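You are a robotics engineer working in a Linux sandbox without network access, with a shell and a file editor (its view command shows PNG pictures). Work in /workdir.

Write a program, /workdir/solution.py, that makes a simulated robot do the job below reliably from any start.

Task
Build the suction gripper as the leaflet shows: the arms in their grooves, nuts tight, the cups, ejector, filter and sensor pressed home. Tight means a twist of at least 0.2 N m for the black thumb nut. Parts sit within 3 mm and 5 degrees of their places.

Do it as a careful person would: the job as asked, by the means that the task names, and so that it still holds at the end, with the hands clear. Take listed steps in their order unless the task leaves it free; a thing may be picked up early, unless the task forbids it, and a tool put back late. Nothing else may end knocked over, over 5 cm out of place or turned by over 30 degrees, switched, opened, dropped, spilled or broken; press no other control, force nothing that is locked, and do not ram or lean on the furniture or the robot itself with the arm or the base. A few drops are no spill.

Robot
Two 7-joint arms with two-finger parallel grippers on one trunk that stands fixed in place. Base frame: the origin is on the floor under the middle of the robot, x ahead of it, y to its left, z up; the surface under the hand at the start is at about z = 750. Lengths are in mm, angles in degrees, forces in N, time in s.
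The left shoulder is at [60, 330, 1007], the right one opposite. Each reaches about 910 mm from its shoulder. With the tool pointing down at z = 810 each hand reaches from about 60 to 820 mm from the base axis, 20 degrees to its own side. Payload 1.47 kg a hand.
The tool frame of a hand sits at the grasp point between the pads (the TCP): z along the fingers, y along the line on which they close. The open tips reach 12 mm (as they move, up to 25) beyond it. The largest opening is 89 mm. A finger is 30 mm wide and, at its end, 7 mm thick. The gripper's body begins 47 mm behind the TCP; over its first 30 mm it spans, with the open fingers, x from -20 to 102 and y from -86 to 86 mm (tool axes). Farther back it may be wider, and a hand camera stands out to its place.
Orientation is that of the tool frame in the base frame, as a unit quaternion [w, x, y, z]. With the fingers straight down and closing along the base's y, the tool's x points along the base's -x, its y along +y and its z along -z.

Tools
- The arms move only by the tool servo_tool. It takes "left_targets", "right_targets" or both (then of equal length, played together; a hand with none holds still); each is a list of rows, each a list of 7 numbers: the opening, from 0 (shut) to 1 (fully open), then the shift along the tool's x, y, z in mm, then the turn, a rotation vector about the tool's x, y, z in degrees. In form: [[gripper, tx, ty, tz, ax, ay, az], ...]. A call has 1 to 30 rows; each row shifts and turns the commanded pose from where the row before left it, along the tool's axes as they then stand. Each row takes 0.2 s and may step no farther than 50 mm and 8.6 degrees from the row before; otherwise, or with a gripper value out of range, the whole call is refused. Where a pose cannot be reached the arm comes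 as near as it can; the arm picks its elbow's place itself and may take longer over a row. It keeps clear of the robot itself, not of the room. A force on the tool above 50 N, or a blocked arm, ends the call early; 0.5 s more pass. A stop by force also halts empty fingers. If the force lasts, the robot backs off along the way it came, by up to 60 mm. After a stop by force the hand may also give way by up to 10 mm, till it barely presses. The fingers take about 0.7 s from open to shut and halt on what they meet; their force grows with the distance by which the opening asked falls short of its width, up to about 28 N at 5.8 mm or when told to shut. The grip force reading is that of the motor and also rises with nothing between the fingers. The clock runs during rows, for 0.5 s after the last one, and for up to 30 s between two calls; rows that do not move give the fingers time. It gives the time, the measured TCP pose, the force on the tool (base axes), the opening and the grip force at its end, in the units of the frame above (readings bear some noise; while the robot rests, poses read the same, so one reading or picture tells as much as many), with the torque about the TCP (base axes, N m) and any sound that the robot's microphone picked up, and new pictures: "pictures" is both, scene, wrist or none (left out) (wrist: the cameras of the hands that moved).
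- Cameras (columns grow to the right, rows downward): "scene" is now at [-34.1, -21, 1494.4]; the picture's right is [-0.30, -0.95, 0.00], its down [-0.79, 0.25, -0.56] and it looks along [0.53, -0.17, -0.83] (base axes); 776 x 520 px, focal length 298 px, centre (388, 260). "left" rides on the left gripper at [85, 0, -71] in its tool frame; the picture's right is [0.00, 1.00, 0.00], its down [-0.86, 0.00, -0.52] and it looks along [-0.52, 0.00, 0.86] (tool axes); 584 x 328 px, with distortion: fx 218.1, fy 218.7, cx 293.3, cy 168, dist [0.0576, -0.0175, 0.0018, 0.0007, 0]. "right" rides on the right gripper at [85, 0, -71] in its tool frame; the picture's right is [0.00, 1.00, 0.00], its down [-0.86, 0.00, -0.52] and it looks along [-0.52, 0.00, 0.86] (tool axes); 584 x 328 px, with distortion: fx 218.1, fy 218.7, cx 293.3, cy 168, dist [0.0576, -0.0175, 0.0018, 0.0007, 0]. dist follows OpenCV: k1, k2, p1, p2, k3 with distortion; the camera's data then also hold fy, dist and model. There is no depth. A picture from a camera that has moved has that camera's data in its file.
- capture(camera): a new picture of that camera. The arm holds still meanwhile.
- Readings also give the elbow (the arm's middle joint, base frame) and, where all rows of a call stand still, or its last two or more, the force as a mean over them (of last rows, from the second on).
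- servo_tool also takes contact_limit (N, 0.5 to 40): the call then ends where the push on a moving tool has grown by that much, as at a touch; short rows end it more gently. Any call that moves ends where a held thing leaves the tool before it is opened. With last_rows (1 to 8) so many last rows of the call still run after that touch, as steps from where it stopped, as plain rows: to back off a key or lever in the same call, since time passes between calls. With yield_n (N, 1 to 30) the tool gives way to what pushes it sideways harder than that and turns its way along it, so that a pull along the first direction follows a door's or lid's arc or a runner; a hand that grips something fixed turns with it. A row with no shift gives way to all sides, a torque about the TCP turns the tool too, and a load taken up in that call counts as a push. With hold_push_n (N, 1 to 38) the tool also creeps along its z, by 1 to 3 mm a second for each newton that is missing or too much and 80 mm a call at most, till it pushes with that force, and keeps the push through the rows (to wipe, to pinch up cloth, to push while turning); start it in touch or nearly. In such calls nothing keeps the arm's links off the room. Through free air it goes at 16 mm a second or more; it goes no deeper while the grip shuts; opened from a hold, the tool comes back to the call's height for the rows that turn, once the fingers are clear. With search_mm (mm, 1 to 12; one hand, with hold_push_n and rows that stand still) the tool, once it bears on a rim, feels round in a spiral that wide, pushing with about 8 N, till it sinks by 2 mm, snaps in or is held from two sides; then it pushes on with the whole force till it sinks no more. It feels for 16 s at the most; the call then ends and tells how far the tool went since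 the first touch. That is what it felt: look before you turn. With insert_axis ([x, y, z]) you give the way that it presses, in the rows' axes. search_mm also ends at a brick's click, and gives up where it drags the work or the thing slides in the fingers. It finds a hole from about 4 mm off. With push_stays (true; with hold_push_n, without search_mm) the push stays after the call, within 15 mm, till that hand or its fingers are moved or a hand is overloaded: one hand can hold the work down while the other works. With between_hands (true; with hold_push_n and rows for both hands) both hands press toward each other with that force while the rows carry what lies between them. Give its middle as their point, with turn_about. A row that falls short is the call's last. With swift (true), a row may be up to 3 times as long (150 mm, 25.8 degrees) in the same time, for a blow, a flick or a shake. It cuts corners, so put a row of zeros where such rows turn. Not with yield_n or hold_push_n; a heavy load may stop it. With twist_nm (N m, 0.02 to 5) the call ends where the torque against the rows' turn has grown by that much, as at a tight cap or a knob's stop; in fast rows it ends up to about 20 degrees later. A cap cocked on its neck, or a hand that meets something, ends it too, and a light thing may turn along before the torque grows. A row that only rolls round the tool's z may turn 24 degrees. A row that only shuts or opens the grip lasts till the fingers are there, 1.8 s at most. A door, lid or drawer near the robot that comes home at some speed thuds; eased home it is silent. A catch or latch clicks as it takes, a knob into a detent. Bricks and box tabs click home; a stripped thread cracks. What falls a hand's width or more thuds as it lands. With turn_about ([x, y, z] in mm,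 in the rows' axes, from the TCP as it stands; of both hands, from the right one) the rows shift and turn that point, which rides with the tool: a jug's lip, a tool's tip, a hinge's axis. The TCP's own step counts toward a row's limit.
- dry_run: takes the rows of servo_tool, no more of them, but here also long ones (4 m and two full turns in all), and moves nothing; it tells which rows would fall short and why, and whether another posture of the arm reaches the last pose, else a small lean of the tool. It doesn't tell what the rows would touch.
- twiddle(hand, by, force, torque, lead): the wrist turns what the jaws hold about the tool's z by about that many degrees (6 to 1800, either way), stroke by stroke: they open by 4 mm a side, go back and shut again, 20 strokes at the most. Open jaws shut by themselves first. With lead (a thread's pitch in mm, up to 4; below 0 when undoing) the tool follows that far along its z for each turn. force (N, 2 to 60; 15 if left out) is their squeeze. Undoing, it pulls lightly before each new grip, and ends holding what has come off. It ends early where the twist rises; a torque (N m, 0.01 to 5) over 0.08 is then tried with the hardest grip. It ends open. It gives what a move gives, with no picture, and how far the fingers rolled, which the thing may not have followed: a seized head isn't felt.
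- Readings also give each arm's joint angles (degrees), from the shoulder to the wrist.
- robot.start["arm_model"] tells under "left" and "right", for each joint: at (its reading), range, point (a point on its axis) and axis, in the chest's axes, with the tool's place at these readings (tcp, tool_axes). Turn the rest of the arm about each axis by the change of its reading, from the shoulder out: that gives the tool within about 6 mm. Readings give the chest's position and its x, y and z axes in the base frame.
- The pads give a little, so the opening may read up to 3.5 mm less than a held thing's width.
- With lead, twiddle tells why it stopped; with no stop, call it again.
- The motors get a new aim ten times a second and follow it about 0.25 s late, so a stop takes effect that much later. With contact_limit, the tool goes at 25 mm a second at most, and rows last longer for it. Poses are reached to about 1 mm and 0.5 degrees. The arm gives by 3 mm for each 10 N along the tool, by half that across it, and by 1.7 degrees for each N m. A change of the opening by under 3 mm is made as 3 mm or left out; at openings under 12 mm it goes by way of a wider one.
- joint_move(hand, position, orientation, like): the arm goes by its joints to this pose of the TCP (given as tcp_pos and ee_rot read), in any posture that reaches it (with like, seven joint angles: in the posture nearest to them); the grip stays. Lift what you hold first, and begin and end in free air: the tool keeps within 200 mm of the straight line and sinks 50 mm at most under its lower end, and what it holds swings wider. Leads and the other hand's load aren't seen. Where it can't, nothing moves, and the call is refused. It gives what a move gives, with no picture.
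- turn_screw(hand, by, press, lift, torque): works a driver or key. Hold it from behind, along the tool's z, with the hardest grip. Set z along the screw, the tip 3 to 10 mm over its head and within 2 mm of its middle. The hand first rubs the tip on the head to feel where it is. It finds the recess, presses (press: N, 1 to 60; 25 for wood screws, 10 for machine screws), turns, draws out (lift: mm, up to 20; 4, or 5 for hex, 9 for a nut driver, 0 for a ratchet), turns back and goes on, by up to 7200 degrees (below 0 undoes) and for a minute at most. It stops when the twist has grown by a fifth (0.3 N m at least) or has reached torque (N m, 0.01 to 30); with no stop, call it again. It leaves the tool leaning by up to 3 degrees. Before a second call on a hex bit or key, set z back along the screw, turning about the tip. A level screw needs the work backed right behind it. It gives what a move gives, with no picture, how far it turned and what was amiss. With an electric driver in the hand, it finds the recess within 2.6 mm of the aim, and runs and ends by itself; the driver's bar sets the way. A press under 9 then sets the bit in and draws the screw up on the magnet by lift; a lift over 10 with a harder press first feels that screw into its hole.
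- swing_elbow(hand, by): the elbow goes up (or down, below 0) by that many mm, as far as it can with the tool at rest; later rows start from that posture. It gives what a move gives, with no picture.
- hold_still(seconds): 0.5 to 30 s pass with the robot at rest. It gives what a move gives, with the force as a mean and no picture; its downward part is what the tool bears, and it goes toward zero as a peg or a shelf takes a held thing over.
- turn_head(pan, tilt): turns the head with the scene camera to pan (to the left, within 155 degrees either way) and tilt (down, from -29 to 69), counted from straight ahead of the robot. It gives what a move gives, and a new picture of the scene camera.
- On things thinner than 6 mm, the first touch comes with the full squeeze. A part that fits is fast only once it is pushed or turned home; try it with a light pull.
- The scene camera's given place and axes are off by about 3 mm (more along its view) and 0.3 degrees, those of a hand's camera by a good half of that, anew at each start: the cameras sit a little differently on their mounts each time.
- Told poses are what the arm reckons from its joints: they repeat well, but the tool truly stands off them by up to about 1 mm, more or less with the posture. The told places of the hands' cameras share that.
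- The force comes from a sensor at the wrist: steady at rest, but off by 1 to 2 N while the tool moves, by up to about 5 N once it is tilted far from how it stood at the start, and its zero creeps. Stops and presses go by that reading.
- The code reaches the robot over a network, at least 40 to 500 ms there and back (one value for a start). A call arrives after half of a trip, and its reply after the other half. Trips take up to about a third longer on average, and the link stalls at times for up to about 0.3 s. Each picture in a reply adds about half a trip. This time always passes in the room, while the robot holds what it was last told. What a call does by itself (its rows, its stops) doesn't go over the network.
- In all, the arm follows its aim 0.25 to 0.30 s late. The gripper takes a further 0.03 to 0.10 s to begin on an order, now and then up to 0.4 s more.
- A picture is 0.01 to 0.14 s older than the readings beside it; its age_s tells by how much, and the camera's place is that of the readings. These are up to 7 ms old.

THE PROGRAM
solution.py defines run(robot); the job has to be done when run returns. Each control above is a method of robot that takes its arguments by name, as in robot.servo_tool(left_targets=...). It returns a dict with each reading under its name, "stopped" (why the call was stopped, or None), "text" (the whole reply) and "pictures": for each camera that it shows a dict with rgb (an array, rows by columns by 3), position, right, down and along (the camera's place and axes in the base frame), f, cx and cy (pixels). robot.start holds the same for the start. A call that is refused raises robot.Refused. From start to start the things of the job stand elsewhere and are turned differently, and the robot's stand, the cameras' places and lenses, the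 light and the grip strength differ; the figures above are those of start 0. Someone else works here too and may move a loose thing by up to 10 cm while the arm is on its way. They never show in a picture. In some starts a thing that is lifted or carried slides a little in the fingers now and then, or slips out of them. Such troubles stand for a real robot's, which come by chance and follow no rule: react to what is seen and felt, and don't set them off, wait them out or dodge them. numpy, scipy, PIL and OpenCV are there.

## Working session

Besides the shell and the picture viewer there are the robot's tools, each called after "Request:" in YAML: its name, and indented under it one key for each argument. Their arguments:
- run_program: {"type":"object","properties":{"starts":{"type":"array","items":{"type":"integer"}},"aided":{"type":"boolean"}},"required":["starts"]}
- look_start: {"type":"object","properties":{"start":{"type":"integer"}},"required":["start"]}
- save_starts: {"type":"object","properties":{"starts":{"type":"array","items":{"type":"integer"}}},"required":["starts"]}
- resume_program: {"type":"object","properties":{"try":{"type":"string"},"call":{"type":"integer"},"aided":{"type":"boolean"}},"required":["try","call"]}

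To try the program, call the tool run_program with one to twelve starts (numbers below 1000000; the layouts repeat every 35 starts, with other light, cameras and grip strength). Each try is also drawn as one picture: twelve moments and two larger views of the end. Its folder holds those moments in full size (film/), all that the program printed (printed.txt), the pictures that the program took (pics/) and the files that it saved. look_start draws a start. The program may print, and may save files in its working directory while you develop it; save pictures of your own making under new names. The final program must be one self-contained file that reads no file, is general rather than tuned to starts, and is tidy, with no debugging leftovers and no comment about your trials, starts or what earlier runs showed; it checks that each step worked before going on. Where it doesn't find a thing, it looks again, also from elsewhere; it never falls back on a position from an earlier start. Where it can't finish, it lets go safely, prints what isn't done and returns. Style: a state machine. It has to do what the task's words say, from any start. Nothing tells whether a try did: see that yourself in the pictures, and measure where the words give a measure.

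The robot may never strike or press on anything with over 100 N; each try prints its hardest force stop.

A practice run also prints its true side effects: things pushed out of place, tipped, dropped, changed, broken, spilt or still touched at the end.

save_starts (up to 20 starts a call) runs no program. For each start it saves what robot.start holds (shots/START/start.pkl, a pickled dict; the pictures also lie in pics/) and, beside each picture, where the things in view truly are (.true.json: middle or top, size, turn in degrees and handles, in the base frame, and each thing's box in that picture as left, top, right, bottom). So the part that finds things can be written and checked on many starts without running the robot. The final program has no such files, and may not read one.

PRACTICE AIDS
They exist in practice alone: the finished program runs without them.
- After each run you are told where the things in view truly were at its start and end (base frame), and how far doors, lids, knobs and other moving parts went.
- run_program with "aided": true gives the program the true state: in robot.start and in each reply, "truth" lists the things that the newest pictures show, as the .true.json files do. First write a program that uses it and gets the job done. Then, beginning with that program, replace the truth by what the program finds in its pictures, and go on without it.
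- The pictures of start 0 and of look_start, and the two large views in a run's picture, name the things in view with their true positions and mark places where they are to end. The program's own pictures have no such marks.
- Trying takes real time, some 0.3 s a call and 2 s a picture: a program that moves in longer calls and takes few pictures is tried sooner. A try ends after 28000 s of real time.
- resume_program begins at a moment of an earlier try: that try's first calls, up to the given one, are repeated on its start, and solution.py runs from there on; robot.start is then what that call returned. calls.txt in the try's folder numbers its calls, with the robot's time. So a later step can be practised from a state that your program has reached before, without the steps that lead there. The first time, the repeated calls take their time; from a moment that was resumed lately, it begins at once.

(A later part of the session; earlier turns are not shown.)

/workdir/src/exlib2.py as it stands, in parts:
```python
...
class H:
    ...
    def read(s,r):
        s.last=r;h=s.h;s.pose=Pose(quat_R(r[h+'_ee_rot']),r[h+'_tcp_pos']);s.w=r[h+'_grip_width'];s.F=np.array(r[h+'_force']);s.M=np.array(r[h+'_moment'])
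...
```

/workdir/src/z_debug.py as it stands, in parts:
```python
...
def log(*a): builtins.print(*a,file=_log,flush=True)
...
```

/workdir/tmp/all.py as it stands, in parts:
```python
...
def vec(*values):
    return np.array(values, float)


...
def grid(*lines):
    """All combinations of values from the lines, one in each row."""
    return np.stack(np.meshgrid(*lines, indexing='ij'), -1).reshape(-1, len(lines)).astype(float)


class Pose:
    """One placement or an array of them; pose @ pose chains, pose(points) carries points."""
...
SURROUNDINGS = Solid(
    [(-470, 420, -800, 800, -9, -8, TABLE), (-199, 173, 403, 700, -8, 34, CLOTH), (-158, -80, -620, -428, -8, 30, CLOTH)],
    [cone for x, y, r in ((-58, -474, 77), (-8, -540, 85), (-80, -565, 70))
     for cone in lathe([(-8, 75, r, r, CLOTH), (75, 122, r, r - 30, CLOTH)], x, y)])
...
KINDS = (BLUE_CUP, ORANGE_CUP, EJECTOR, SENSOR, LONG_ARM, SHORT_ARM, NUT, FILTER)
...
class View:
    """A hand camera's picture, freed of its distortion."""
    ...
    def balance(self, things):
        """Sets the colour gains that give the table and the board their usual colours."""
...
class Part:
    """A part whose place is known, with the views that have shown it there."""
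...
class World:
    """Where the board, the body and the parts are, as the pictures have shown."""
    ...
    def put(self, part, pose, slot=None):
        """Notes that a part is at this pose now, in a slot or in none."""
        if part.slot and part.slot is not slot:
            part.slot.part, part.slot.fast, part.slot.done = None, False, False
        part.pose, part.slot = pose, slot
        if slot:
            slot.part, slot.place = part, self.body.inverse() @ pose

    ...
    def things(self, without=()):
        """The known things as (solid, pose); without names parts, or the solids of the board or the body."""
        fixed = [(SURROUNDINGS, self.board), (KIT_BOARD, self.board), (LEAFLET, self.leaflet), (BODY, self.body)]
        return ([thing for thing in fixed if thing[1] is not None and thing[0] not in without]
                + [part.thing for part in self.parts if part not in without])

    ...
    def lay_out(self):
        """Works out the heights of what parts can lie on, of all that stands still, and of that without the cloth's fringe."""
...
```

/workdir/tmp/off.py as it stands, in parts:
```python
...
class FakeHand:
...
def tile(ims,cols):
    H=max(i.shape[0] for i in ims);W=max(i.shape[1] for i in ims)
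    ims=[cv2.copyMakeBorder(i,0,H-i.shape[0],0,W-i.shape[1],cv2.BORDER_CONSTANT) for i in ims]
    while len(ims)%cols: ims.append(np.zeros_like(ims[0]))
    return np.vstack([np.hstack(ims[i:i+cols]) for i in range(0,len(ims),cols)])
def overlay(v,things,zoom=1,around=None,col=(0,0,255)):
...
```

Request:
run_program:
  starts: [26,0,5,9,14,8,4,6]
  aided: true

```text
start 26: the program ran to its end; ended at 1016 s after 491 calls; force stops 0; side effects: none; picture: runs/013_start26/film.png
truly, at the start (base frame, mm): long silver arm middle [655.0, 250.0, 788.0], turned -90.0 degrees; short black arm middle [655.0, 188.0, 788.0], turned -90.0 degrees; long silver arm middle [655.0, 126.0, 788.0], turned -90.0 degrees; black thumb nut middle [478.0, 112.0, 767.0], turned 50.0 degrees; blue bellows cup middle [664.0, -291.0, 774.0], turned -50.0 degrees; blue bellows cup middle [790.0, -13.0, 766.0], turned 91.0 degrees; black thumb nut middle [505.0, 235.0, 767.0], turned 141.0 degrees; orange flat cup middle [584.0, -310.0, 770.0], turned -1.0 degrees; orange flat cup middle [773.0, -460.0, 762.0], turned -49.0 degrees; black thumb nut middle [493.0, 42.0, 767.0], turned 8.0 degrees; blue bellows cup middle [696.0, -424.0, 774.0], turned 142.0 degrees; blue bellows cup middle [634.0, -405.0, 774.0], turned -33.0 degrees; red ejector middle [656.0, -239.0, 767.0], turned 158.0 degrees; white filter middle [521.0, -121.0, 769.0], turned 4.0 degrees; green vacuum sensor middle [441.0, -225.0, 762.0], turned 12.0 degrees; white antistatic t-shirt middle [598.0, -571.0, 793.0], its own corners (two of the hem, then the upper outer ends) [[473.0, -577.0, 759.0], [618.0, -554.0, 752.0], [501.0, -676.0, 753.0], [516.0, -508.0, 751.0]], the middle of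 its top edge [725.0, -599.0, 763.0], 13% lying open
truly, at the end (base frame, mm): long silver arm middle [641.0, 42.0, 847.0], turned -90.0 degrees; short black arm middle [640.0, -71.0, 847.0], turned -90.0 degrees; long silver arm middle [640.0, -182.0, 847.0], turned -91.0 degrees; black thumb nut middle [639.0, -182.0, 854.0], turned 43.0 degrees; blue bellows cup middle [664.0, -291.0, 774.0], turned -50.0 degrees; blue bellows cup middle [333.0, -249.0, 766.0], turned -137.0 degrees; black thumb nut middle [640.0, 42.0, 854.0], turned 138.0 degrees; orange flat cup middle [584.0, -310.0, 770.0], turned -1.0 degrees; orange flat cup middle [773.0, -460.0, 762.0], turned -49.0 degrees; black thumb nut middle [640.0, -70.0, 854.0], turned 3.0 degrees; blue bellows cup middle [696.0, -424.0, 774.0], turned 143.0 degrees; blue bellows cup middle [634.0, -405.0, 774.0], turned -33.0 degrees; red ejector middle [409.0, -342.0, 759.0], turned -120.0 degrees; white filter middle [550.0, -332.0, 781.0], turned -110.0 degrees; green vacuum sensor middle [441.0, -225.0, 762.0], turned 102.0 degrees; white antistatic t-shirt middle [598.0, -571.0, 793.0], its own corners (two of the hem, then the upper outer ends) [[473.0, -577.0, 759.0], [618.0, -554.0, 752.0], [501.0, -676.0, 753.0], [516.0, -508.0, 751.0]], the middle of its top edge [725.0, -599.0, 763.0], 13% lying open
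The middle nut is not in its place.
The thumb nut is not where it was.
There is no way to take the thumb nut where it lies.
There is no way to take the thumb nut where it lies.
There is no way to take the thumb nut where it lies.
There is no way to take the thumb nut where it lies.
joint_move was refused: it found no way there; nothing moved.
There is no way to take the thumb nut where it lies.
There is no way to take the thumb nut where it lies.
The thumb nut is not where it was.
There is no way to take the thumb nut where it lies.
There is no way to take the thumb nut where it lies.
There is no way to take the thumb nut where it lies.
Not done: middle nut, far cup of the left arm, near cup of the left arm, far cup of the right arm, near cup of the right arm, far cup of the middle arm, near cup of the middle arm, ejector, filter, sensor.

start 0: the program ran to its end; ended at 494 s after 274 calls; force stops 0; side effects: none; picture: runs/013_start0/film.png
truly, at the start (base frame, mm): long silver arm middle [655.0, 150.0, 788.0], turned -90.0 degrees; short black arm middle [766.0, 86.0, 780.0], turned 106.0 degrees; long silver arm middle [707.0, -22.0, 768.0], turned 93.0 degrees; black thumb nut middle [298.0, 57.0, 759.0], turned 112.0 degrees; blue bellows cup middle [742.0, -78.0, 774.0], turned -160.0 degrees; blue bellows cup middle [752.0, -263.0, 774.0], turned 45.0 degrees; black thumb nut middle [480.0, 168.0, 767.0], turned -130.0 degrees; orange flat cup middle [572.0, -503.0, 770.0], turned -60.0 degrees; orange flat cup middle [655.0, -432.0, 770.0], turned -90.0 degrees; black thumb nut middle [432.0, -156.0, 759.0], turned -110.0 degrees; blue bellows cup middle [654.0, -508.0, 774.0], turned -69.0 degrees; blue bellows cup middle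 [790.0, -476.0, 766.0], turned -146.0 degrees; red ejector middle [589.0, -384.0, 767.0], turned -77.0 degrees; white filter middle [479.0, -318.0, 769.0], turned 124.0 degrees; green vacuum sensor middle [508.0, -411.0, 770.0], turned 55.0 degrees; gripper body middle [640.0, -170.0, 805.0], turned -90.0 degrees
truly, at the end (base frame, mm): long silver arm middle [640.0, -58.0, 847.0], turned -90.0 degrees; short black arm middle [370.0, -50.0, 772.0], turned 90.0 degrees; long silver arm middle [707.0, -22.0, 768.0], turned 93.0 degrees; black thumb nut middle [298.0, 57.0, 759.0], turned 112.0 degrees; blue bellows cup middle [370.0, -270.0, 766.0], turned -16.0 degrees; blue bellows cup middle [320.0, -160.0, 766.0], turned -36.0 degrees; black thumb nut middle [480.0, 168.0, 767.0], turned -130.0 degrees; orange flat cup middle [572.0, -503.0, 770.0], turned -60.0 degrees; orange flat cup middle [655.0, -432.0, 770.0], turned -90.0 degrees; black thumb nut middle [432.0, -156.0, 759.0], turned -110.0 degrees; blue bellows cup middle [654.0, -508.0, 774.0], turned -69.0 degrees; blue bellows cup middle [790.0, -476.0, 766.0], turned -146.0 degrees; red ejector middle [589.0, -384.0, 767.0], turned -77.0 degrees; white filter middle [479.0, -318.0, 769.0], turned 124.0 degrees; green vacuum sensor middle [508.0, -411.0, 770.0], turned 55.0 degrees; white antistatic t-shirt middle [598.0, -671.0, 793.0], its own corners (two of the hem, then the upper outer ends) [[473.0, -677.0, 759.0], [618.0, -654.0, 752.0], [501.0, -776.0, 753.0], [516.0, -608.0, 751.0]], the middle of its top edge [725.0, -699.0, 763.0], 13% lying open
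There is no way to take the long arm where it lies.
There is no way to take the long arm where it lies.
the left hand has no free way to its aim.
the left hand has no free way to its aim.
There is no way to take the long arm where it lies.
There is no way to take the long arm where it lies.
There is no way to take the long arm where it lies.
There is no way to take the long arm where it lies.
There is no way to take the long arm where it lies.
There is no way to take the long arm where it lies.
Not done: right arm, middle arm, left nut, right nut, middle nut, far cup of the left arm, near cup of the left arm, far cup of the right arm, near cup of the right arm, far cup of the middle arm, near cup of the middle arm, ejector, filter, sensor.

start 5: the program ran to its end; ended at 824 s after 444 calls; force stops 0; side effects: none; picture: runs/013_start5/film.png
truly, at the start (base frame, mm): long silver arm middle [642.0, 274.0, 787.0], turned -101.0 degrees; short black arm middle [655.0, 188.0, 788.0], turned -90.0 degrees; long silver arm middle [655.0, 126.0, 788.0], turned -90.0 degrees; black thumb nut middle [462.0, 1.0, 767.0], turned -86.0 degrees; blue bellows cup middle [538.0, -135.0, 774.0], turned -22.0 degrees; blue bellows cup middle [753.0, 18.0, 774.0], turned -159.0 degrees; black thumb nut middle [429.0, 96.0, 759.0], turned -87.0 degrees; orange flat cup middle [569.0, -330.0, 770.0], turned 13.0 degrees; orange flat cup middle [654.0, -349.0, 770.0], turned 145.0 degrees; black thumb nut middle [517.0, 261.0, 767.0], turned -152.0 degrees; blue bellows cup middle [750.0, -430.0, 774.0], turned 59.0 degrees; blue bellows cup middle [823.0, -357.0, 766.0], turned -49.0 degrees; red ejector middle [536.0, 43.0, 767.0], turned 75.0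 degrees; white filter middle [485.0, -61.0, 769.0], turned 52.0 degrees; green vacuum sensor middle [486.0, -248.0, 770.0], turned 146.0 degrees; gripper body middle [640.0, -70.0, 805.0], turned -90.0 degrees
truly, at the end (base frame, mm): long silver arm middle [641.0, 42.0, 847.0], turned -90.0 degrees; short black arm middle [639.0, -70.0, 847.0], turned -90.0 degrees; long silver arm middle [639.0, -182.0, 847.0], turned -91.0 degrees; black thumb nut middle [640.0, -70.0, 854.0], turned -86.0 degrees; blue bellows cup middle [372.0, -210.0, 766.0], turned -169.0 degrees; blue bellows cup middle [397.0, -320.0, 766.0], turned -171.0 degrees; black thumb nut middle [639.0, -182.0, 854.0], turned -76.0 degrees; orange flat cup middle [569.0, -330.0, 770.0], turned 13.0 degrees; orange flat cup middle [654.0, -349.0, 770.0], turned 145.0 degrees; black thumb nut middle [640.0, 42.0, 854.0], turned -139.0 degrees; blue bellows cup middle [750.0, -430.0, 774.0], turned 59.0 degrees; blue bellows cup middle [823.0, -357.0, 766.0], turned -49.0 degrees; red ejector middle [493.0, 3.0, 767.0], turned 164.0 degrees; white filter middle [487.0, -61.0, 769.0], turned 11.0 degrees; green vacuum sensor middle [487.0, -246.0, 770.0], turned 59.0 degrees; white antistatic t-shirt middle [598.0, -571.0, 793.0], its own corners (two of the hem, then the upper outer ends) [[473.0, -577.0, 759.0], [618.0, -554.0, 752.0], [501.0, -676.0, 753.0], [516.0, -508.0, 751.0]], the middle of its top edge [725.0, -599.0, 763.0], 13% lying open
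the ejector is not in the fingers.
The middle nut is not in its place.
The thumb nut is not where it was.
There is no way to take the thumb nut where it lies.
There is no way to take the thumb nut where it lies.
There is no way to take the thumb nut where it lies.
There is no way to take the thumb nut where it lies.
There is no way to take the thumb nut where it lies.
There is no way to take the thumb nut where it lies.
There is no way to take the thumb nut where it lies.
There is no way to take the thumb nut where it lies.
There is no way to take the thumb nut where it lies.
There is no way to take the thumb nut where it lies.
Not done: middle nut, far cup of the left arm, near cup of the left arm, far cup of the right arm, near cup of the right arm, far cup of the middle arm, near cup of the middle arm, ejector, filter, sensor.

start 9: the program ran to its end; ended at 736 s after 430 calls; force stops 0; side effects: none; picture: runs/013_start9/film.png
truly, at the start (base frame, mm): long silver arm middle [625.0, 156.0, 788.0], turned 118.0 degrees; short black arm middle [651.0, 263.0, 772.0], turned 90.0 degrees; long silver arm middle [751.0, 72.0, 780.0], turned 1.0 degrees; black thumb nut middle [484.0, 25.0, 767.0], turned 148.0 degrees; blue bellows cup middle [542.0, -252.0, 774.0], turned 75.0 degrees; blue bellows cup middle [756.0, -67.0, 774.0], turned -123.0 degrees; black thumb nut middle [503.0, 74.0, 767.0], turned 165.0 degrees; orange flat cup middle [569.0, -385.0, 770.0], turned 49.0 degrees; orange flat cup middle [575.0, -467.0, 770.0], turned 44.0 degrees; black thumb nut middle [478.0, -184.0, 767.0], turned 38.0 degrees; blue bellows cup middle [661.0, -399.0, 774.0], turned -168.0 degrees; blue bellows cup middle [641.0, -480.0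, 774.0], turned -156.0 degrees; red ejector middle [805.0, -107.0, 759.0], turned -104.0 degrees; white filter middle [495.0, -509.0, 761.0], turned -84.0 degrees; green vacuum sensor middle [429.0, -454.0, 767.0], turned -173.0 degrees; gripper body middle [640.0, -120.0, 805.0], turned -90.0 degrees
truly, at the end (base frame, mm): long silver arm middle [641.0, -8.0, 847.0], turned 90.0 degrees; short black arm middle [640.0, -120.0, 847.0], turned 90.0 degrees; long silver arm middle [640.0, -232.0, 847.0], turned 90.0 degrees; black thumb nut middle [640.0, -232.0, 854.0], turned 155.0 degrees; blue bellows cup middle [542.0, -252.0, 774.0], turned 75.0 degrees; blue bellows cup middle [400.0, -301.0, 766.0], turned -5.0 degrees; black thumb nut middle [640.0, -8.0, 854.0], turned 166.0 degrees; orange flat cup middle [569.0, -385.0, 770.0], turned 49.0 degrees; orange flat cup middle [575.0, -467.0, 770.0], turned 44.0 degrees; black thumb nut middle [640.0, -120.0, 854.0], turned 39.0 degrees; blue bellows cup middle [661.0, -399.0, 774.0], turned -168.0 degrees; blue bellows cup middle [641.0, -480.0, 774.0], turned -156.0 degrees; red ejector middle [805.0, -107.0, 759.0], turned -104.0 degrees; white filter middle [495.0, -509.0, 761.0], turned -84.0 degrees; green vacuum sensor middle [429.0, -454.0, 767.0], turned -173.0 degrees; white antistatic t-shirt middle [598.0, -621.0, 793.0], its own corners (two of the hem, then the upper outer ends) [[473.0, -627.0, 759.0], [618.0, -604.0, 752.0], [501.0, -726.0, 753.0], [516.0, -558.0, 751.0]], the middle of its top edge [725.0, -649.0, 763.0], 13% lying open
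The middle nut is not in its place.
There is no way to take the thumb nut where it lies.
There is no way to take the thumb nut where it lies.
There is no way to take the thumb nut where it lies.
There is no way to take the thumb nut where it lies.
There is no way to take the thumb nut where it lies.
the thumb nut is not in the fingers.
There is no way to take the thumb nut where it lies.
There is no way to take the thumb nut where it lies.
There is no way to take the thumb nut where it lies.
There is no way to take the thumb nut where it lies.
Not done: middle nut, far cup of the left arm, near cup of the left arm, far cup of the right arm, near cup of the right arm, far cup of the middle arm, near cup of the middle arm, ejector, filter, sensor.

start 14: the program ran to its end; ended at 498 s after 259 calls; force stops 0; side effects: none; picture: runs/013_start14/film.png
truly, at the start (base frame, mm): long silver arm middle [724.0, 229.0, 780.0], turned 69.0 degrees; short black arm middle [635.0, 147.0, 788.0], turned 95.0 degrees; long silver arm middle [730.0, 83.0, 780.0], turned -1.0 degrees; black thumb nut middle [499.0, -23.0, 767.0], turned -143.0 degrees; blue bellows cup middle [794.0, -330.0, 766.0], turned 45.0 degrees; blue bellows cup middle [589.0, -312.0, 774.0], turned -178.0 degrees; black thumb nut middle [434.0, 19.0, 763.0], turned 10.0 degrees; orange flat cup middle [614.0, -388.0, 770.0], turned -126.0 degrees; orange flat cup middle [766.0, -506.0, 762.0], turned 87.0 degrees; black thumb nut middle [517.0, -151.0, 767.0], turned -146.0 degrees; blue bellows cup middle [720.0, -444.0, 774.0], turned -90.0 degrees; blue bellows cup middle [581.0, -457.0, 774.0], turned -46.0 degrees; red ejector middle [736.0, -329.0, 767.0],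 turned 139.0 degrees; white filter middle [361.0, -416.0, 761.0], turned 34.0 degrees; green vacuum sensor middle [511.0, -433.0, 770.0], turned -75.0 degrees; gripper body middle [640.0, -120.0, 805.0], turned -90.0 degrees
truly, at the end (base frame, mm): long silver arm middle [592.0, 24.0, 768.0], turned -62.0 degrees; short black arm middle [635.0, 147.0, 788.0], turned 95.0 degrees; long silver arm middle [640.0, -8.0, 847.0], turned 90.0 degrees; black thumb nut middle [471.0, -64.0, 767.0], turned 121.0 degrees; blue bellows cup middle [794.0, -330.0, 766.0], turned 45.0 degrees; blue bellows cup middle [589.0, -312.0, 774.0], turned -178.0 degrees; black thumb nut middle [434.0, 19.0, 763.0], turned 10.0 degrees; orange flat cup middle [614.0, -388.0, 770.0], turned -126.0 degrees; orange flat cup middle [766.0, -506.0, 762.0], turned 87.0 degrees; black thumb nut middle [517.0, -151.0, 767.0], turned -146.0 degrees; blue bellows cup middle [720.0, -444.0, 774.0], turned -90.0 degrees; blue bellows cup middle [581.0, -457.0, 774.0], turned -46.0 degrees; red ejector middle [736.0, -329.0, 767.0], turned 139.0 degrees; white filter middle [361.0, -416.0, 761.0], turned 34.0 degrees; green vacuum sensor middle [511.0, -433.0, 770.0], turned -75.0 degrees; white antistatic t-shirt middle [598.0, -621.0, 793.0], its own corners (two of the hem, then the upper outer ends) [[473.0, -627.0, 759.0], [618.0, -604.0, 752.0], [501.0, -726.0, 753.0], [516.0, -558.0, 751.0]], the middle of its top edge [725.0, -649.0, 763.0], 13% lying open
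the left arm was stopped on its way: stopped (left hand): the held thing left the tool; the commanded pose is now the measured one.
There is no way to take the long arm where it lies.
There is no way to take the long arm where it lies.
There is no way to take the long arm where it lies.
There is no way to take the long arm where it lies.
There is no way to take the long arm where it lies.
There is no way to take the long arm where it lies.
There is no way to take the long arm where it lies.
There is no way to take the long arm where it lies.
There is no way to take the long arm where it lies.
Not done: right arm, middle arm, left nut, right nut, middle nut, far cup of the left arm, near cup of the left arm, far cup of the right arm, near cup of the right arm, far cup of the middle arm, near cup of the middle arm, ejector, filter, sensor.

start 8: the program ran to its end; ended at 733 s after 441 calls; force stops 0; side effects: none; picture: runs/013_start8/film.png
truly, at the start (base frame, mm): long silver arm middle [655.0, 200.0, 788.0], turned -90.0 degrees; short black arm middle [655.0, 138.0, 788.0], turned -90.0 degrees; long silver arm middle [655.0, 76.0, 788.0], turned -90.0 degrees; black thumb nut middle [537.0, 142.0, 767.0], turned 74.0 degrees; blue bellows cup middle [792.0, -222.0, 766.0], turned 87.0 degrees; blue bellows cup middle [816.0, -130.0, 771.0], turned -38.0 degrees; black thumb nut middle [478.0, -60.0, 767.0], turned -131.0 degrees; orange flat cup middle [740.0, -429.0, 770.0], turned -166.0 degrees; orange flat cup middle [625.0, -362.0, 770.0], turned 120.0 degrees; black thumb nut middle [477.0, 107.0, 767.0], turned 5.0 degrees; blue bellows cup middle [567.0, -395.0, 774.0], turned 10.0 degrees; blue bellows cup middle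 [646.0, -477.0, 774.0], turned 163.0 degrees; red ejector middle [752.0, -309.0, 767.0], turned 11.0 degrees; white filter middle [499.0, -266.0, 769.0], turned 0.0 degrees; green vacuum sensor middle [493.0, -362.0, 770.0], turned 97.0 degrees; gripper body middle [640.0, -120.0, 805.0], turned -90.0 degrees
truly, at the end (base frame, mm): long silver arm middle [640.0, -8.0, 847.0], turned -90.0 degrees; short black arm middle [640.0, -120.0, 847.0], turned -90.0 degrees; long silver arm middle [640.0, -232.0, 847.0], turned -90.0 degrees; black thumb nut middle [640.0, -8.0, 854.0], turned 83.0 degrees; blue bellows cup middle [391.0, -319.0, 766.0], turned -39.0 degrees; blue bellows cup middle [816.0, -130.0, 771.0], turned -38.0 degrees; black thumb nut middle [640.0, -120.0, 854.0], turned -133.0 degrees; orange flat cup middle [740.0, -429.0, 770.0], turned -166.0 degrees; orange flat cup middle [625.0, -362.0, 770.0], turned 120.0 degrees; black thumb nut middle [640.0, -232.0, 854.0], turned 1.0 degrees; blue bellows cup middle [567.0, -395.0, 774.0], turned 10.0 degrees; blue bellows cup middle [646.0, -477.0, 774.0], turned 163.0 degrees; red ejector middle [390.0, -209.0, 759.0], turned 120.0 degrees; white filter middle [500.0, -264.0, 769.0], turned 64.0 degrees; green vacuum sensor middle [495.0, -362.0, 770.0], turned 8.0 degrees; white antistatic t-shirt middle [598.0, -621.0, 793.0], its own corners (two of the hem, then the upper outer ends) [[473.0, -627.0, 759.0], [618.0, -604.0, 752.0], [501.0, -726.0, 753.0], [516.0, -558.0, 751.0]], the middle of its top edge [725.0, -649.0, 763.0], 13% lying open
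The middle nut is not in its place.
There is no way to take the thumb nut where it lies.
There is no way to take the thumb nut where it lies.
There is no way to take the thumb nut where it lies.
There is no way to take the thumb nut where it lies.
There is no way to take the thumb nut where it lies.
There is no way to take the thumb nut where it lies.
There is no way to take the thumb nut where it lies.
There is no way to take the thumb nut where it lies.
Not done: middle nut, far cup of the left arm, near cup of the left arm, far cup of the right arm, near cup of the right arm, far cup of the middle arm, near cup of the middle arm, ejector, filter, sensor.

start 4: the program ran to its end; ended at 388 s after 201 calls; force stops 0; side effects: none; picture: runs/013_start4/film.png
truly, at the start (base frame, mm): long silver arm middle [655.0, 200.0, 788.0], turned -90.0 degrees; short black arm middle [642.0, 151.0, 788.0], turned -78.0 degrees; long silver arm middle [547.0, 57.0, 783.0], turned -106.0 degrees; black thumb nut middle [458.0, 209.0, 767.0], turned -15.0 degrees; blue bellows cup middle [750.0, -77.0, 774.0], turned 100.0 degrees; blue bellows cup middle [797.0, -299.0, 766.0], turned 174.0 degrees; black thumb nut middle [432.0, -9.0, 759.0], turned 23.0 degrees; orange flat cup middle [644.0, -502.0, 762.0], turned -1.0 degrees; orange flat cup middle [658.0, -425.0, 770.0], turned -145.0 degrees; black thumb nut middle [520.0, -51.0, 767.0], turned -139.0 degrees; blue bellows cup middle [790.0, -500.0, 766.0], turned -61.0 degrees; blue bellows cup middle [584.0, -367.0, 774.0], turned 158.0 degrees; red ejector middle [607.0, -288.0, 767.0], turned 55.0 degrees; white filter middle [498.0, -97.0, 769.0], turned 163.0 degrees; green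 vacuum sensor middle [528.0, -245.0, 770.0], turned 59.0 degrees; gripper body middle [640.0, -120.0, 805.0], turned -90.0 degrees
truly, at the end (base frame, mm): long silver arm middle [639.0, -8.0, 847.0], turned -90.0 degrees; short black arm middle [642.0, 151.0, 788.0], turned -78.0 degrees; long silver arm middle [319.0, -141.0, 772.0], turned -90.0 degrees; black thumb nut middle [458.0, 209.0, 767.0], turned -15.0 degrees; blue bellows cup middle [400.0, -301.0, 766.0], turned -154.0 degrees; blue bellows cup middle [797.0, -299.0, 766.0], turned 174.0 degrees; black thumb nut middle [432.0, -9.0, 759.0], turned 23.0 degrees; orange flat cup middle [644.0, -502.0, 762.0], turned -1.0 degrees; orange flat cup middle [658.0, -425.0, 770.0], turned -145.0 degrees; black thumb nut middle [520.0, -51.0, 767.0], turned -139.0 degrees; blue bellows cup middle [790.0, -500.0, 766.0], turned -61.0 degrees; blue bellows cup middle [584.0, -367.0, 774.0], turned 158.0 degrees; red ejector middle [607.0, -288.0, 767.0], turned 55.0 degrees; white filter middle [498.0, -97.0, 769.0], turned 163.0 degrees; green vacuum sensor middle [550.0, -382.0, 777.0], turned -98.0 degrees; white antistatic t-shirt middle [598.0, -621.0, 793.0], its own corners (two of the hem, then the upper outer ends) [[473.0, -627.0, 759.0], [618.0, -604.0, 752.0], [501.0, -726.0, 753.0], [516.0, -558.0, 751.0]], the middle of its top edge [725.0, -649.0, 763.0], 13% lying open
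joint_move was refused: it found no way there; nothing moved.
the long arm is not in the fingers.
the fingers met something 6 mm short of the long arm.
the fingers met something 9 mm short of the long arm.
the long arm met something over its place.
the long arm met something over its place.
the long arm met something over its place.
the left arm was stopped on its way: stopped (left hand): the held thing left the tool; the commanded pose is now the measured one.
the long arm met something over its place.
the long arm met something over its place.
the long arm met something over its place.
the long arm met something over its place.
the long arm met something over its place.
Not done: left arm, right arm, middle arm, left nut, right nut, middle nut, far cup of the left arm, near cup of the left arm, far cup of the right arm, near cup of the right arm, far cup of the middle arm, near cup of the middle arm, ejector, filter, sensor.

start 6: the program ran to its end; ended at 1502 s after 936 calls; force stops 0; side effects: none; picture: runs/013_start6/film.png
truly, at the start (base frame, mm): long silver arm middle [728.0, 154.0, 788.0], turned -91.0 degrees; short black arm middle [705.0, 88.0, 788.0], turned -90.0 degrees; long silver arm middle [705.0, 26.0, 788.0], turned -90.0 degrees; black thumb nut middle [424.0, -87.0, 759.0], turned 52.0 degrees; blue bellows cup middle [839.0, -136.0, 766.0], turned 165.0 degrees; blue bellows cup middle [796.0, -233.0, 774.0], turned 20.0 degrees; black thumb nut middle [502.0, 75.0, 767.0], turned -97.0 degrees; orange flat cup middle [629.0, -420.0, 770.0], turned -49.0 degrees; orange flat cup middle [739.0, -427.0, 770.0], turned 52.0 degrees; black thumb nut middle [559.0, -165.0, 767.0], turned -39.0 degrees;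 blue bellows cup middle [692.0, -531.0, 774.0], turned 179.0 degrees; blue bellows cup middle [832.0, -552.0, 766.0], turned 178.0 degrees; red ejector middle [642.0, -333.0, 767.0], turned -63.0 degrees; white filter middle [462.0, -196.0, 761.0], turned 41.0 degrees; green vacuum sensor middle [432.0, -389.0, 762.0], turned 15.0 degrees; white antistatic t-shirt middle [648.0, -671.0, 793.0], its own corners (two of the hem, then the upper outer ends) [[523.0, -677.0, 759.0], [668.0, -654.0, 752.0], [551.0, -776.0, 753.0], [566.0, -608.0, 751.0]], the middle of its top edge [775.0, -699.0, 763.0], 13% lying open
truly, at the end (base frame, mm): long silver arm middle [690.0, -58.0, 847.0], turned -90.0 degrees; short black arm middle [690.0, -170.0, 847.0], turned -90.0 degrees; long silver arm middle [688.0, -282.0, 847.0], turned -90.0 degrees; black thumb nut middle [689.0, -282.0, 854.0], turned 57.0 degrees; blue bellows cup middle [613.0, -58.0, 879.0], turned -87.0 degrees; blue bellows cup middle [768.0, -58.0, 879.0], turned -89.0 degrees; black thumb nut middle [690.0, -58.0, 854.0], turned -94.0 degrees; orange flat cup middle [629.0, -420.0, 770.0], turned -49.0 degrees; orange flat cup middle [739.0, -427.0, 770.0], turned 52.0 degrees; black thumb nut middle [689.0, -170.0, 854.0], turned -38.0 degrees; blue bellows cup middle [865.0, -322.0, 763.0], turned -24.0 degrees; blue bellows cup middle [741.0, -231.0, 786.0], turned -111.0 degrees; red ejector middle [640.0, -334.0, 767.0], turned -153.0 degrees; white filter middle [462.0, -196.0, 761.0], turned 41.0 degrees; green vacuum sensor middle [432.0, -389.0, 762.0], turned 15.0 degrees
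the body is not where it was.
The far cup of the right arm is not in its place.
The far cup of the right arm is not in its place.
The far cup of the right arm is not in its place.
There is no way to take the blue cup where it lies.
Not done: far cup of the right arm, near cup of the right arm, far cup of the middle arm, near cup of the middle arm, ejector, filter, sensor.
```

```bash
cd /workdir; pkill -f "sleep 30"; sort -k2 -n tmp/mem.txt | tail -n 2; cat > tmp/looks.py <<'E'
# exec after off.py: load(run) -> list of dicts; build(d) -> (W, view, part, held)
def load(run):
    out=[];f=open(glob.glob('/workdir/runs/%s/looks.pkl'%run)[0],'rb')
    while True:
        try: out.append(pickle.load(f))
        except EOFError: return out
_laid={}
def world_from(d):
    w=World();sl=w.slots+w.sockets;w.board,w.body,w.leaflet=[d[k] and Pose(*d[k]) for k in('board','body','leaflet')]
    if w.leaflet:
        key=tuple(w.leaflet.pos)
        if key not in _laid: w.lay_out();_laid.clear();_laid[key]=(w.floor,w.bench,w.firm_bench)
        w.floor,w.bench,w.firm_bench=_laid[key]
    for k,p,s in d['parts']: w.parts.append(Part(KINDS[k],Pose(*p)));w.put(w.parts[-1],Pose(*p),None if s is None else sl[s])
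    for s,f in zip(sl,d['flags']): s.fast,s.done=f
    return w
def view_from(d,w,cams=None):
    h=FakeHand(d['side']);h.width=d['width'];c=(cams or d['cams'])[d['side']];h.camera,h.tint=Pose(*c[0]),c[1]
    pic=dict(d['picture']);pic['rgb']=cv2.imdecode(pic['rgb'],1);v=View(h,pic)
    if w.board: v.balance(w.things())
    return v
def show(run,numbers,zoom=3,size=45,plain=True,cols=4,out='/workdir/tmp/o.png',at=None):
    L=load(run);ims=[]
    for n in numbers:
        d=L[n];w=world_from(d);v=view_from(d,w)
        c=vec(*at) if at is not None else w.parts[d['part']].middle if d['part'] is not None else None
        around=None if c is None or not size else c+grid(*[(-size,size)]*3)
        if plain: ims.append(overlay(v,[],zoom,around))
        ims.append(overlay(v,w.things([SURROUNDINGS]),zoom,around));cv2.putText(ims[-1],'%d %s'%(n,d['state']),(3,14),0,.5,(0,255,0))
    cv2.imwrite(out,tile(ims,cols))
E
cat > tmp/show.py <<'E'
exec(open('/workdir/tmp/off.py').read());exec(open('/workdir/tmp/looks.py').read())
eval('show(%s)'%sys.argv[1])
E
cat > tmp/lg.sh <<'E'
#!/bin/bash
# lg.sh run from to : compact log
sed -n "$2,$3p" /workdir/runs/$1/log.txt | grep -v "follow_body True\|detect missing \[\]" | sed -e 's/  */ /g; s/\[ /[/g; s/ ([0-9.]*s)//; s/ real=[0-9]* cpu=[0-9]*//; s/stopped in row \([0-9]*\) ([a-z]* hand): /@\1 /; s/servo //' | cut -c1-${4:-210}
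E
chmod +x tmp/lg.sh; for r in runs/013_*; do echo $r $(tail -n 1 $r/log.txt); done; grep -h -B8 "middle nut is not in its" runs/013_start{26,5,9,8}/log.txt | grep "trace\|look"; grep -h "trace thumb" runs/013_start6/log.txt | cut -c1-150
```

```text
16:05:22 1785 2198 0.45 0.79 0.90 1/160 4765
16:04:52 1795 2189 0.62 0.86 0.92 2/160 4759
runs/013_start0 END t=494 real=744 cpu=81
runs/013_start14 END t=498 real=757 cpu=101
runs/013_start26 END t=1016 real=1470 cpu=112
runs/013_start4 END t=388 real=642 cpu=51
runs/013_start5 END t=824 real=1153 cpu=109
runs/013_start6 END t=1502 real=2645 cpu=120
runs/013_start8 END t=733 real=1105 cpu=111
runs/013_start9 END t=736 real=1108 cpu=107
  #223 look 57
      trace thumb nut q0.5 est [640.6 -70.2 855. ] tilt 0.5 yaw 91.0 | true err [ 0.6 -0.2  1. ] tilt 0 yaw 3.0 (0.0s)
  #223 look 58
      trace thumb nut q0.5 est [640.2 -69.6 856.2] tilt 1.5 yaw -13.4 | true err [0.2 0.4 2.2] tilt 0 yaw -86.0 (0.0s)
  #215 look 57
      trace thumb nut q0.6 est [ 640.3 -120.1  854.7] tilt 0.9 yaw 7.8 | true err [ 0.3 -0.1  0.7] tilt 0 yaw 39.0 (0.0s)
  #283 look 80
      trace thumb nut q0.5 est [ 641.  -120.7  856.3] tilt 1.6 yaw 16.0 | true err [ 1.  -0.7  2.3] tilt 0 yaw -133.0 (0.0s)
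      trace thumb nut q1.4 est [501.3  75.3 823.4] tilt 0.2 yaw -158.4 | true err [-0.7 -0.7  0.4] tilt 0 yaw -96.0 (0.0s)
      trace thumb nut q1.6 est [689.9 -58.1 889.5] tilt 0.7 yaw -7.2 | true err [-1.1 -0.1  0.5] tilt 0 yaw -96.0 (0.0s)
      trace thumb nut q1.5 est [689.2 -58.2 873. ] tilt 0.5 yaw 48.7 | true err [-0.8 -0.2  0. ] tilt 1 yaw -96.0 (0.0s)
      trace thumb nut q1.5 est [689.5 -58.7 865.7] tilt 0.5 yaw 133.4 | true err [-0.5  0.3 -0.3] tilt 1 yaw -96.0 (0.0s)
      trace thumb nut q2.4 est [689.4 -58.2 854.1] tilt 1.2 yaw -12.8 | true err [-0.6 -0.2  0.1] tilt 0 yaw -94.0 (0.0s)
      trace thumb nut q2.3 est [689.4 -58.2 854.1] tilt 1.1 yaw 17.2 | true err [-0.6 -0.2  0.1] tilt 0 yaw -94.0 (0.0s)
      trace thumb nut q0.9 est [422.5 -87.9 814.7] tilt 1.1 yaw -10.7 | true err [-0.5  0.1 -0.3] tilt 0 yaw 52.0 (0.0s)
      trace thumb nut q1.1 est [ 688.7 -282.3  890.2] tilt 0.5 yaw 176.3 | true err [-1.3 -0.3 -0.8] tilt 1 yaw 58.0 (0.0s)
      trace thumb nut q1.3 est [ 689.5 -282.6  872. ] tilt 0.3 yaw 41.8 | true err [-1.5 -0.6 -0. ] tilt 1 yaw 58.0 (0.0s)
      trace thumb nut q1.1 est [ 688.4 -282.3  865. ] tilt 0.3 yaw 110.2 | true err [-1.6 -0.3  0. ] tilt 1 yaw 58.0 (0.1s)
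      trace thumb nut q2.1 est [ 688.7 -282.3  854.6] tilt 0.7 yaw 144.6 | true err [-0.3 -0.3  0.6] tilt 0 yaw 57.0 (0.0s)
      trace thumb nut q2.1 est [ 688.7 -282.2  855. ] tilt 0.7 yaw 118.9 | true err [-0.3 -0.2  1. ] tilt 0 yaw 57.0 (0.0s)
      trace thumb nut q1.0 est [ 558.9 -165.2  823.1] tilt 0.6 yaw -15.8 | true err [-0.1 -0.2  1.1] tilt 0 yaw -39.0 (0.0s)
      trace thumb nut q0.9 est [ 689.2 -170.8  887.9] tilt 0.4 yaw -145.4 | true err [ 0.2  0.2 -0.1] tilt 1 yaw -38.0 (0.0s)
      trace thumb nut q0.8 est [ 688.8 -170.6  874.3] tilt 0.5 yaw 109.4 | true err [-0.2 -0.6  0.3] tilt 1 yaw -38.0 (0.0s)
      trace thumb nut q0.7 est [ 689.1 -169.9  866.5] tilt 0.3 yaw -154.0 | true err [0.1 0.1 0.5] tilt 1 yaw -38.0 (0.0s)
      trace thumb nut q0.7 est [ 689.4 -170.3  855.1] tilt 0.6 yaw 29.8 | true err [-0.6 -0.3  1.1] tilt 0 yaw -38.0 (0.0s)
      trace thumb nut q0.6 est [ 689.4 -170.2  854.9] tilt 0.9 yaw 22.7 | true err [-0.6 -0.2  0.9] tilt 0 yaw -38.0 (0.1s)
```

```bash
cd /workdir; grep -n "PRINT\|pick " runs/013_start6/log.txt | sed -e 's/  */ /g; s/\[ /[/g' | cut -c1-170 | awk 'NR>20' | uniq -f3 | head -70
```

```text
463: pick blue cup [340.2 -179. 766.6] -> far cup of the left arm stages 1: right c14.5 lean 15 alpha 15 roll 0 open 52 at [349.2 -174.5 787.6] (0.6s)
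516: pick blue cup [765.9 -57.6 881.5] -> far cup of the left arm stages 1: right c13.8 lean 34 alpha 30 roll -3 open 52 at [757.6 -64.8 900.2] (0.7s)
521: pick blue cup [764.4 -57.9 883.3] -> far cup of the left arm stages 3: right c35.6 lean 37 alpha 120 roll 0 open 52 at [764.9 -57.3 903.2] (6.0s)
545: pick blue cup [420. 0. 763.5] -> far cup of the left arm stages 2: right c22.2 lean 53 alpha 30 roll 6 open 52 at [402.9 11.9 783.4] (1.7s)
551: pick blue cup [406.9 -3.5 763.5] -> far cup of the left arm stages 2: right c20.3 lean 53 alpha 30 roll 6 open 52 at [387.6 4.2 783.4] (0.2s)
606:PRINT the body is not where it was.
643:PRINT The far cup of the left arm is in place.
674: pick blue cup [370. -290. 766.6] -> near cup of the left arm stages 1: left c7.3 lean 15 alpha 15 roll 0 open 52 at [367.5 -285.7 787.9] (1.0s)
681: pick blue cup [371.5 -290.1 766.6] -> near cup of the left arm stages 1: left c5.0 lean 15 alpha 15 roll -0 open 52 at [368.5 -286.1 787.9] (0.5s)
738:PRINT The near cup of the left arm is in place.
740: pick blue cup [692. -530.8 774.3] -> far cup of the right arm stages 1: right c10.0 lean 15 alpha 15 roll 0 open 52 at [691. -526.1 795.7] (0.7s)
748: pick blue cup [691.8 -530.4 774.2] -> far cup of the right arm stages 1: right c7.2 lean 15 alpha 15 roll 0 open 52 at [691.3 -525.5 795.6] (0.4s)
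808: pick blue cup [764.1 -283.4 881.3] -> far cup of the right arm stages 1: right c3.9 lean 22 alpha 15 roll 2 open 52 at [756.5 -282.6 901.8] (0.7s)
813: pick blue cup [765.1 -283.7 884.9] -> far cup of the right arm stages 1: right c4.0 lean 25 alpha 15 roll 5 open 52 at [756.8 -281.7 905.1] (0.5s)
867: pick blue cup [765.4 -284.1 879.9] -> far cup of the right arm stages 1: right c3.6 lean 16 alpha 15 roll -0 open 52 at [760.3 -284.2 901.2] (0.6s)
872: pick blue cup [767.3 -283.9 884.6] -> far cup of the right arm stages 1: right c3.5 lean 15 alpha 15 roll 0 open 52 at [762.3 -283.9 906. ] (0.3s)
936: pick blue cup [763.8 -283.8 881.8] -> far cup of the right arm stages 1: right c3.8 lean 21 alpha 15 roll 1 open 52 at [756.8 -283.2 902.5] (0.6s)
941: pick blue cup [764. -283. 884.4] -> far cup of the right arm stages 1: right c3.6 lean 15 alpha 15 roll 0 open 52 at [759.1 -283.3 905.8] (0.3s)
993: pick blue cup [763.8 -282.2 881.8] -> far cup of the right arm stages 1: right c4.5 lean 23 alpha 15 roll 1 open 52 at [756. -282. 902.2] (0.7s)
998: pick blue cup [763.9 -282.1 884.4] -> far cup of the right arm stages 1: right c3.8 lean 16 alpha 15 roll 2 open 52 at [758.8 -281.5 905.7] (0.3s)
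1051: pick blue cup [764.4 -281. 881.5] -> far cup of the right arm stages 1: right c4.3 lean 21 alpha 15 roll 1 open 52 at [757.4 -280.7 902.2] (0.7s)
1056: pick blue cup [764.7 -280.3 884.5] -> far cup of the right arm stages 1: right c3.8 lean 16 alpha 15 roll -0 open 52 at [759.6 -280.1 905.8] (0.4s)
1110: pick blue cup [764.6 -282.6 882.5] -> far cup of the right arm stages 1: right c3.8 lean 17 alpha 15 roll -2 open 52 at [759. -283.1 903.7] (0.5s)
1115: pick blue cup [764.7 -283. 883.9] -> far cup of the right arm stages 1: right c3.8 lean 17 alpha 15 roll -0 open 52 at [759.2 -282.5 905.1] (0.2s)
1166: pick blue cup [764.5 -283.9 881.2] -> far cup of the right arm stages 1: right c3.9 lean 19 alpha 15 roll 1 open 52 at [757.9 -283.5 902.1] (0.6s)
1171: pick blue cup [765.5 -283.4 884.5] -> far cup of the right arm stages 1: right c3.7 lean 15 alpha 15 roll 0 open 52 at [760.6 -282.9 905.8] (0.3s)
1223:PRINT The far cup of the right arm is not in its place.
1235: pick blue cup [839.1 -290. 766.4] -> far cup of the right arm stages 3: right c42.2 lean 35 alpha 45 roll -29 open 37 at [835.7 -303. 790.2] (4.4s)
1241: pick blue cup [839.7 -289.7 764.7] -> far cup of the right arm stages 3: right c37.6 lean 24 alpha 45 roll -19 open 37 at [833.4 -299.3 793.8] (0.1s)
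1266: pick blue cup [420. 0. 766.6] -> far cup of the right arm stages 1: right c9.0 lean 15 alpha 15 roll 0 open 52 at [416.5 -3.5 787.9] (0.8s)
1272: pick blue cup [420.4 0.8 766.6] -> far cup of the right arm stages 1: right c6.6 lean 15 alpha 15 roll 0 open 52 at [417. -2.7 787.9] (0.5s)
1329:PRINT The far cup of the right arm is not in its place.
1341: pick blue cup [864.5 -322.7 763.9] -> far cup of the right arm stages 0: none (0.1s)
1342: pick blue cup [831.8 -552.4 766.1] -> far cup of the right arm stages 1: right c13.0 lean 30 alpha 30 roll 0 open 52 at [827.8 -551.5 786.3] (0.5s)
1348: pick blue cup [831.8 -551.9 766.6] -> far cup of the right arm stages 1: right c11.4 lean 31 alpha 30 roll -0 open 52 at [827.6 -550.8 786.7] (0.2s)
1408: pick blue cup [765.8 -282.9 882.1] -> far cup of the right arm stages 1: right c4.8 lean 14 alpha 15 roll 0 open 52 at [761.3 -281.6 903.5] (0.6s)
1413: pick blue cup [767. -283.4 884.7] -> far cup of the right arm stages 1: right c4.3 lean 15 alpha 15 roll 0 open 52 at [762.2 -282.4 906. ] (0.3s)
1466: pick blue cup [765.6 -281.6 883.2] -> far cup of the right arm stages 1: right c3.8 lean 16 alpha 15 roll -0 open 52 at [760.4 -280.4 904.5] (0.5s)
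1471: pick blue cup [765.5 -281.6 884.9] -> far cup of the right arm stages 1: right c3.8 lean 16 alpha 15 roll -0 open 52 at [760.3 -281. 906.1] (0.3s)
1525: pick blue cup [764.1 -281.6 881. ] -> far cup of the right arm stages 1: right c3.9 lean 21 alpha 15 roll 0 open 52 at [756.9 -281.5 901.7] (0.7s)
1530: pick blue cup [764.5 -281. 884.7] -> far cup of the right arm stages 1: right c3.6 lean 15 alpha 15 roll -0 open 52 at [759.5 -280.9 906.1] (0.4s)
1595: pick blue cup [762.5 -282.8 881.3] -> far cup of the right arm stages 1: right c4.5 lean 25 alpha 15 roll -1 open 52 at [754.1 -283. 901.5] (0.7s)
1600: pick blue cup [763.4 -282.4 884.5] -> far cup of the right arm stages 1: right c3.8 lean 18 alpha 15 roll 0 open 52 at [757.5 -282.3 905.6] (0.3s)
1652:PRINT The far cup of the right arm is not in its place.
1664: pick blue cup [740.2 -230.9 787. ] -> far cup of the right arm stages 0: none (0.1s)
1665: pick blue cup [864.5 -322.7 763.9] -> far cup of the right arm stages 0: none (0.1s)
1666: pick blue cup [740.2 -230.9 787. ] -> None stages 0: none (0.1s)
1667: pick blue cup [864.5 -322.7 763.9] -> None stages 0: none (0.1s)
1668:PRINT There is no way to take the blue cup where it lies.
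1698:PRINT Not done: far cup of the right arm, near cup of the right arm, far cup of the middle arm, near cup of the middle arm, ejector, filter, sensor.
```

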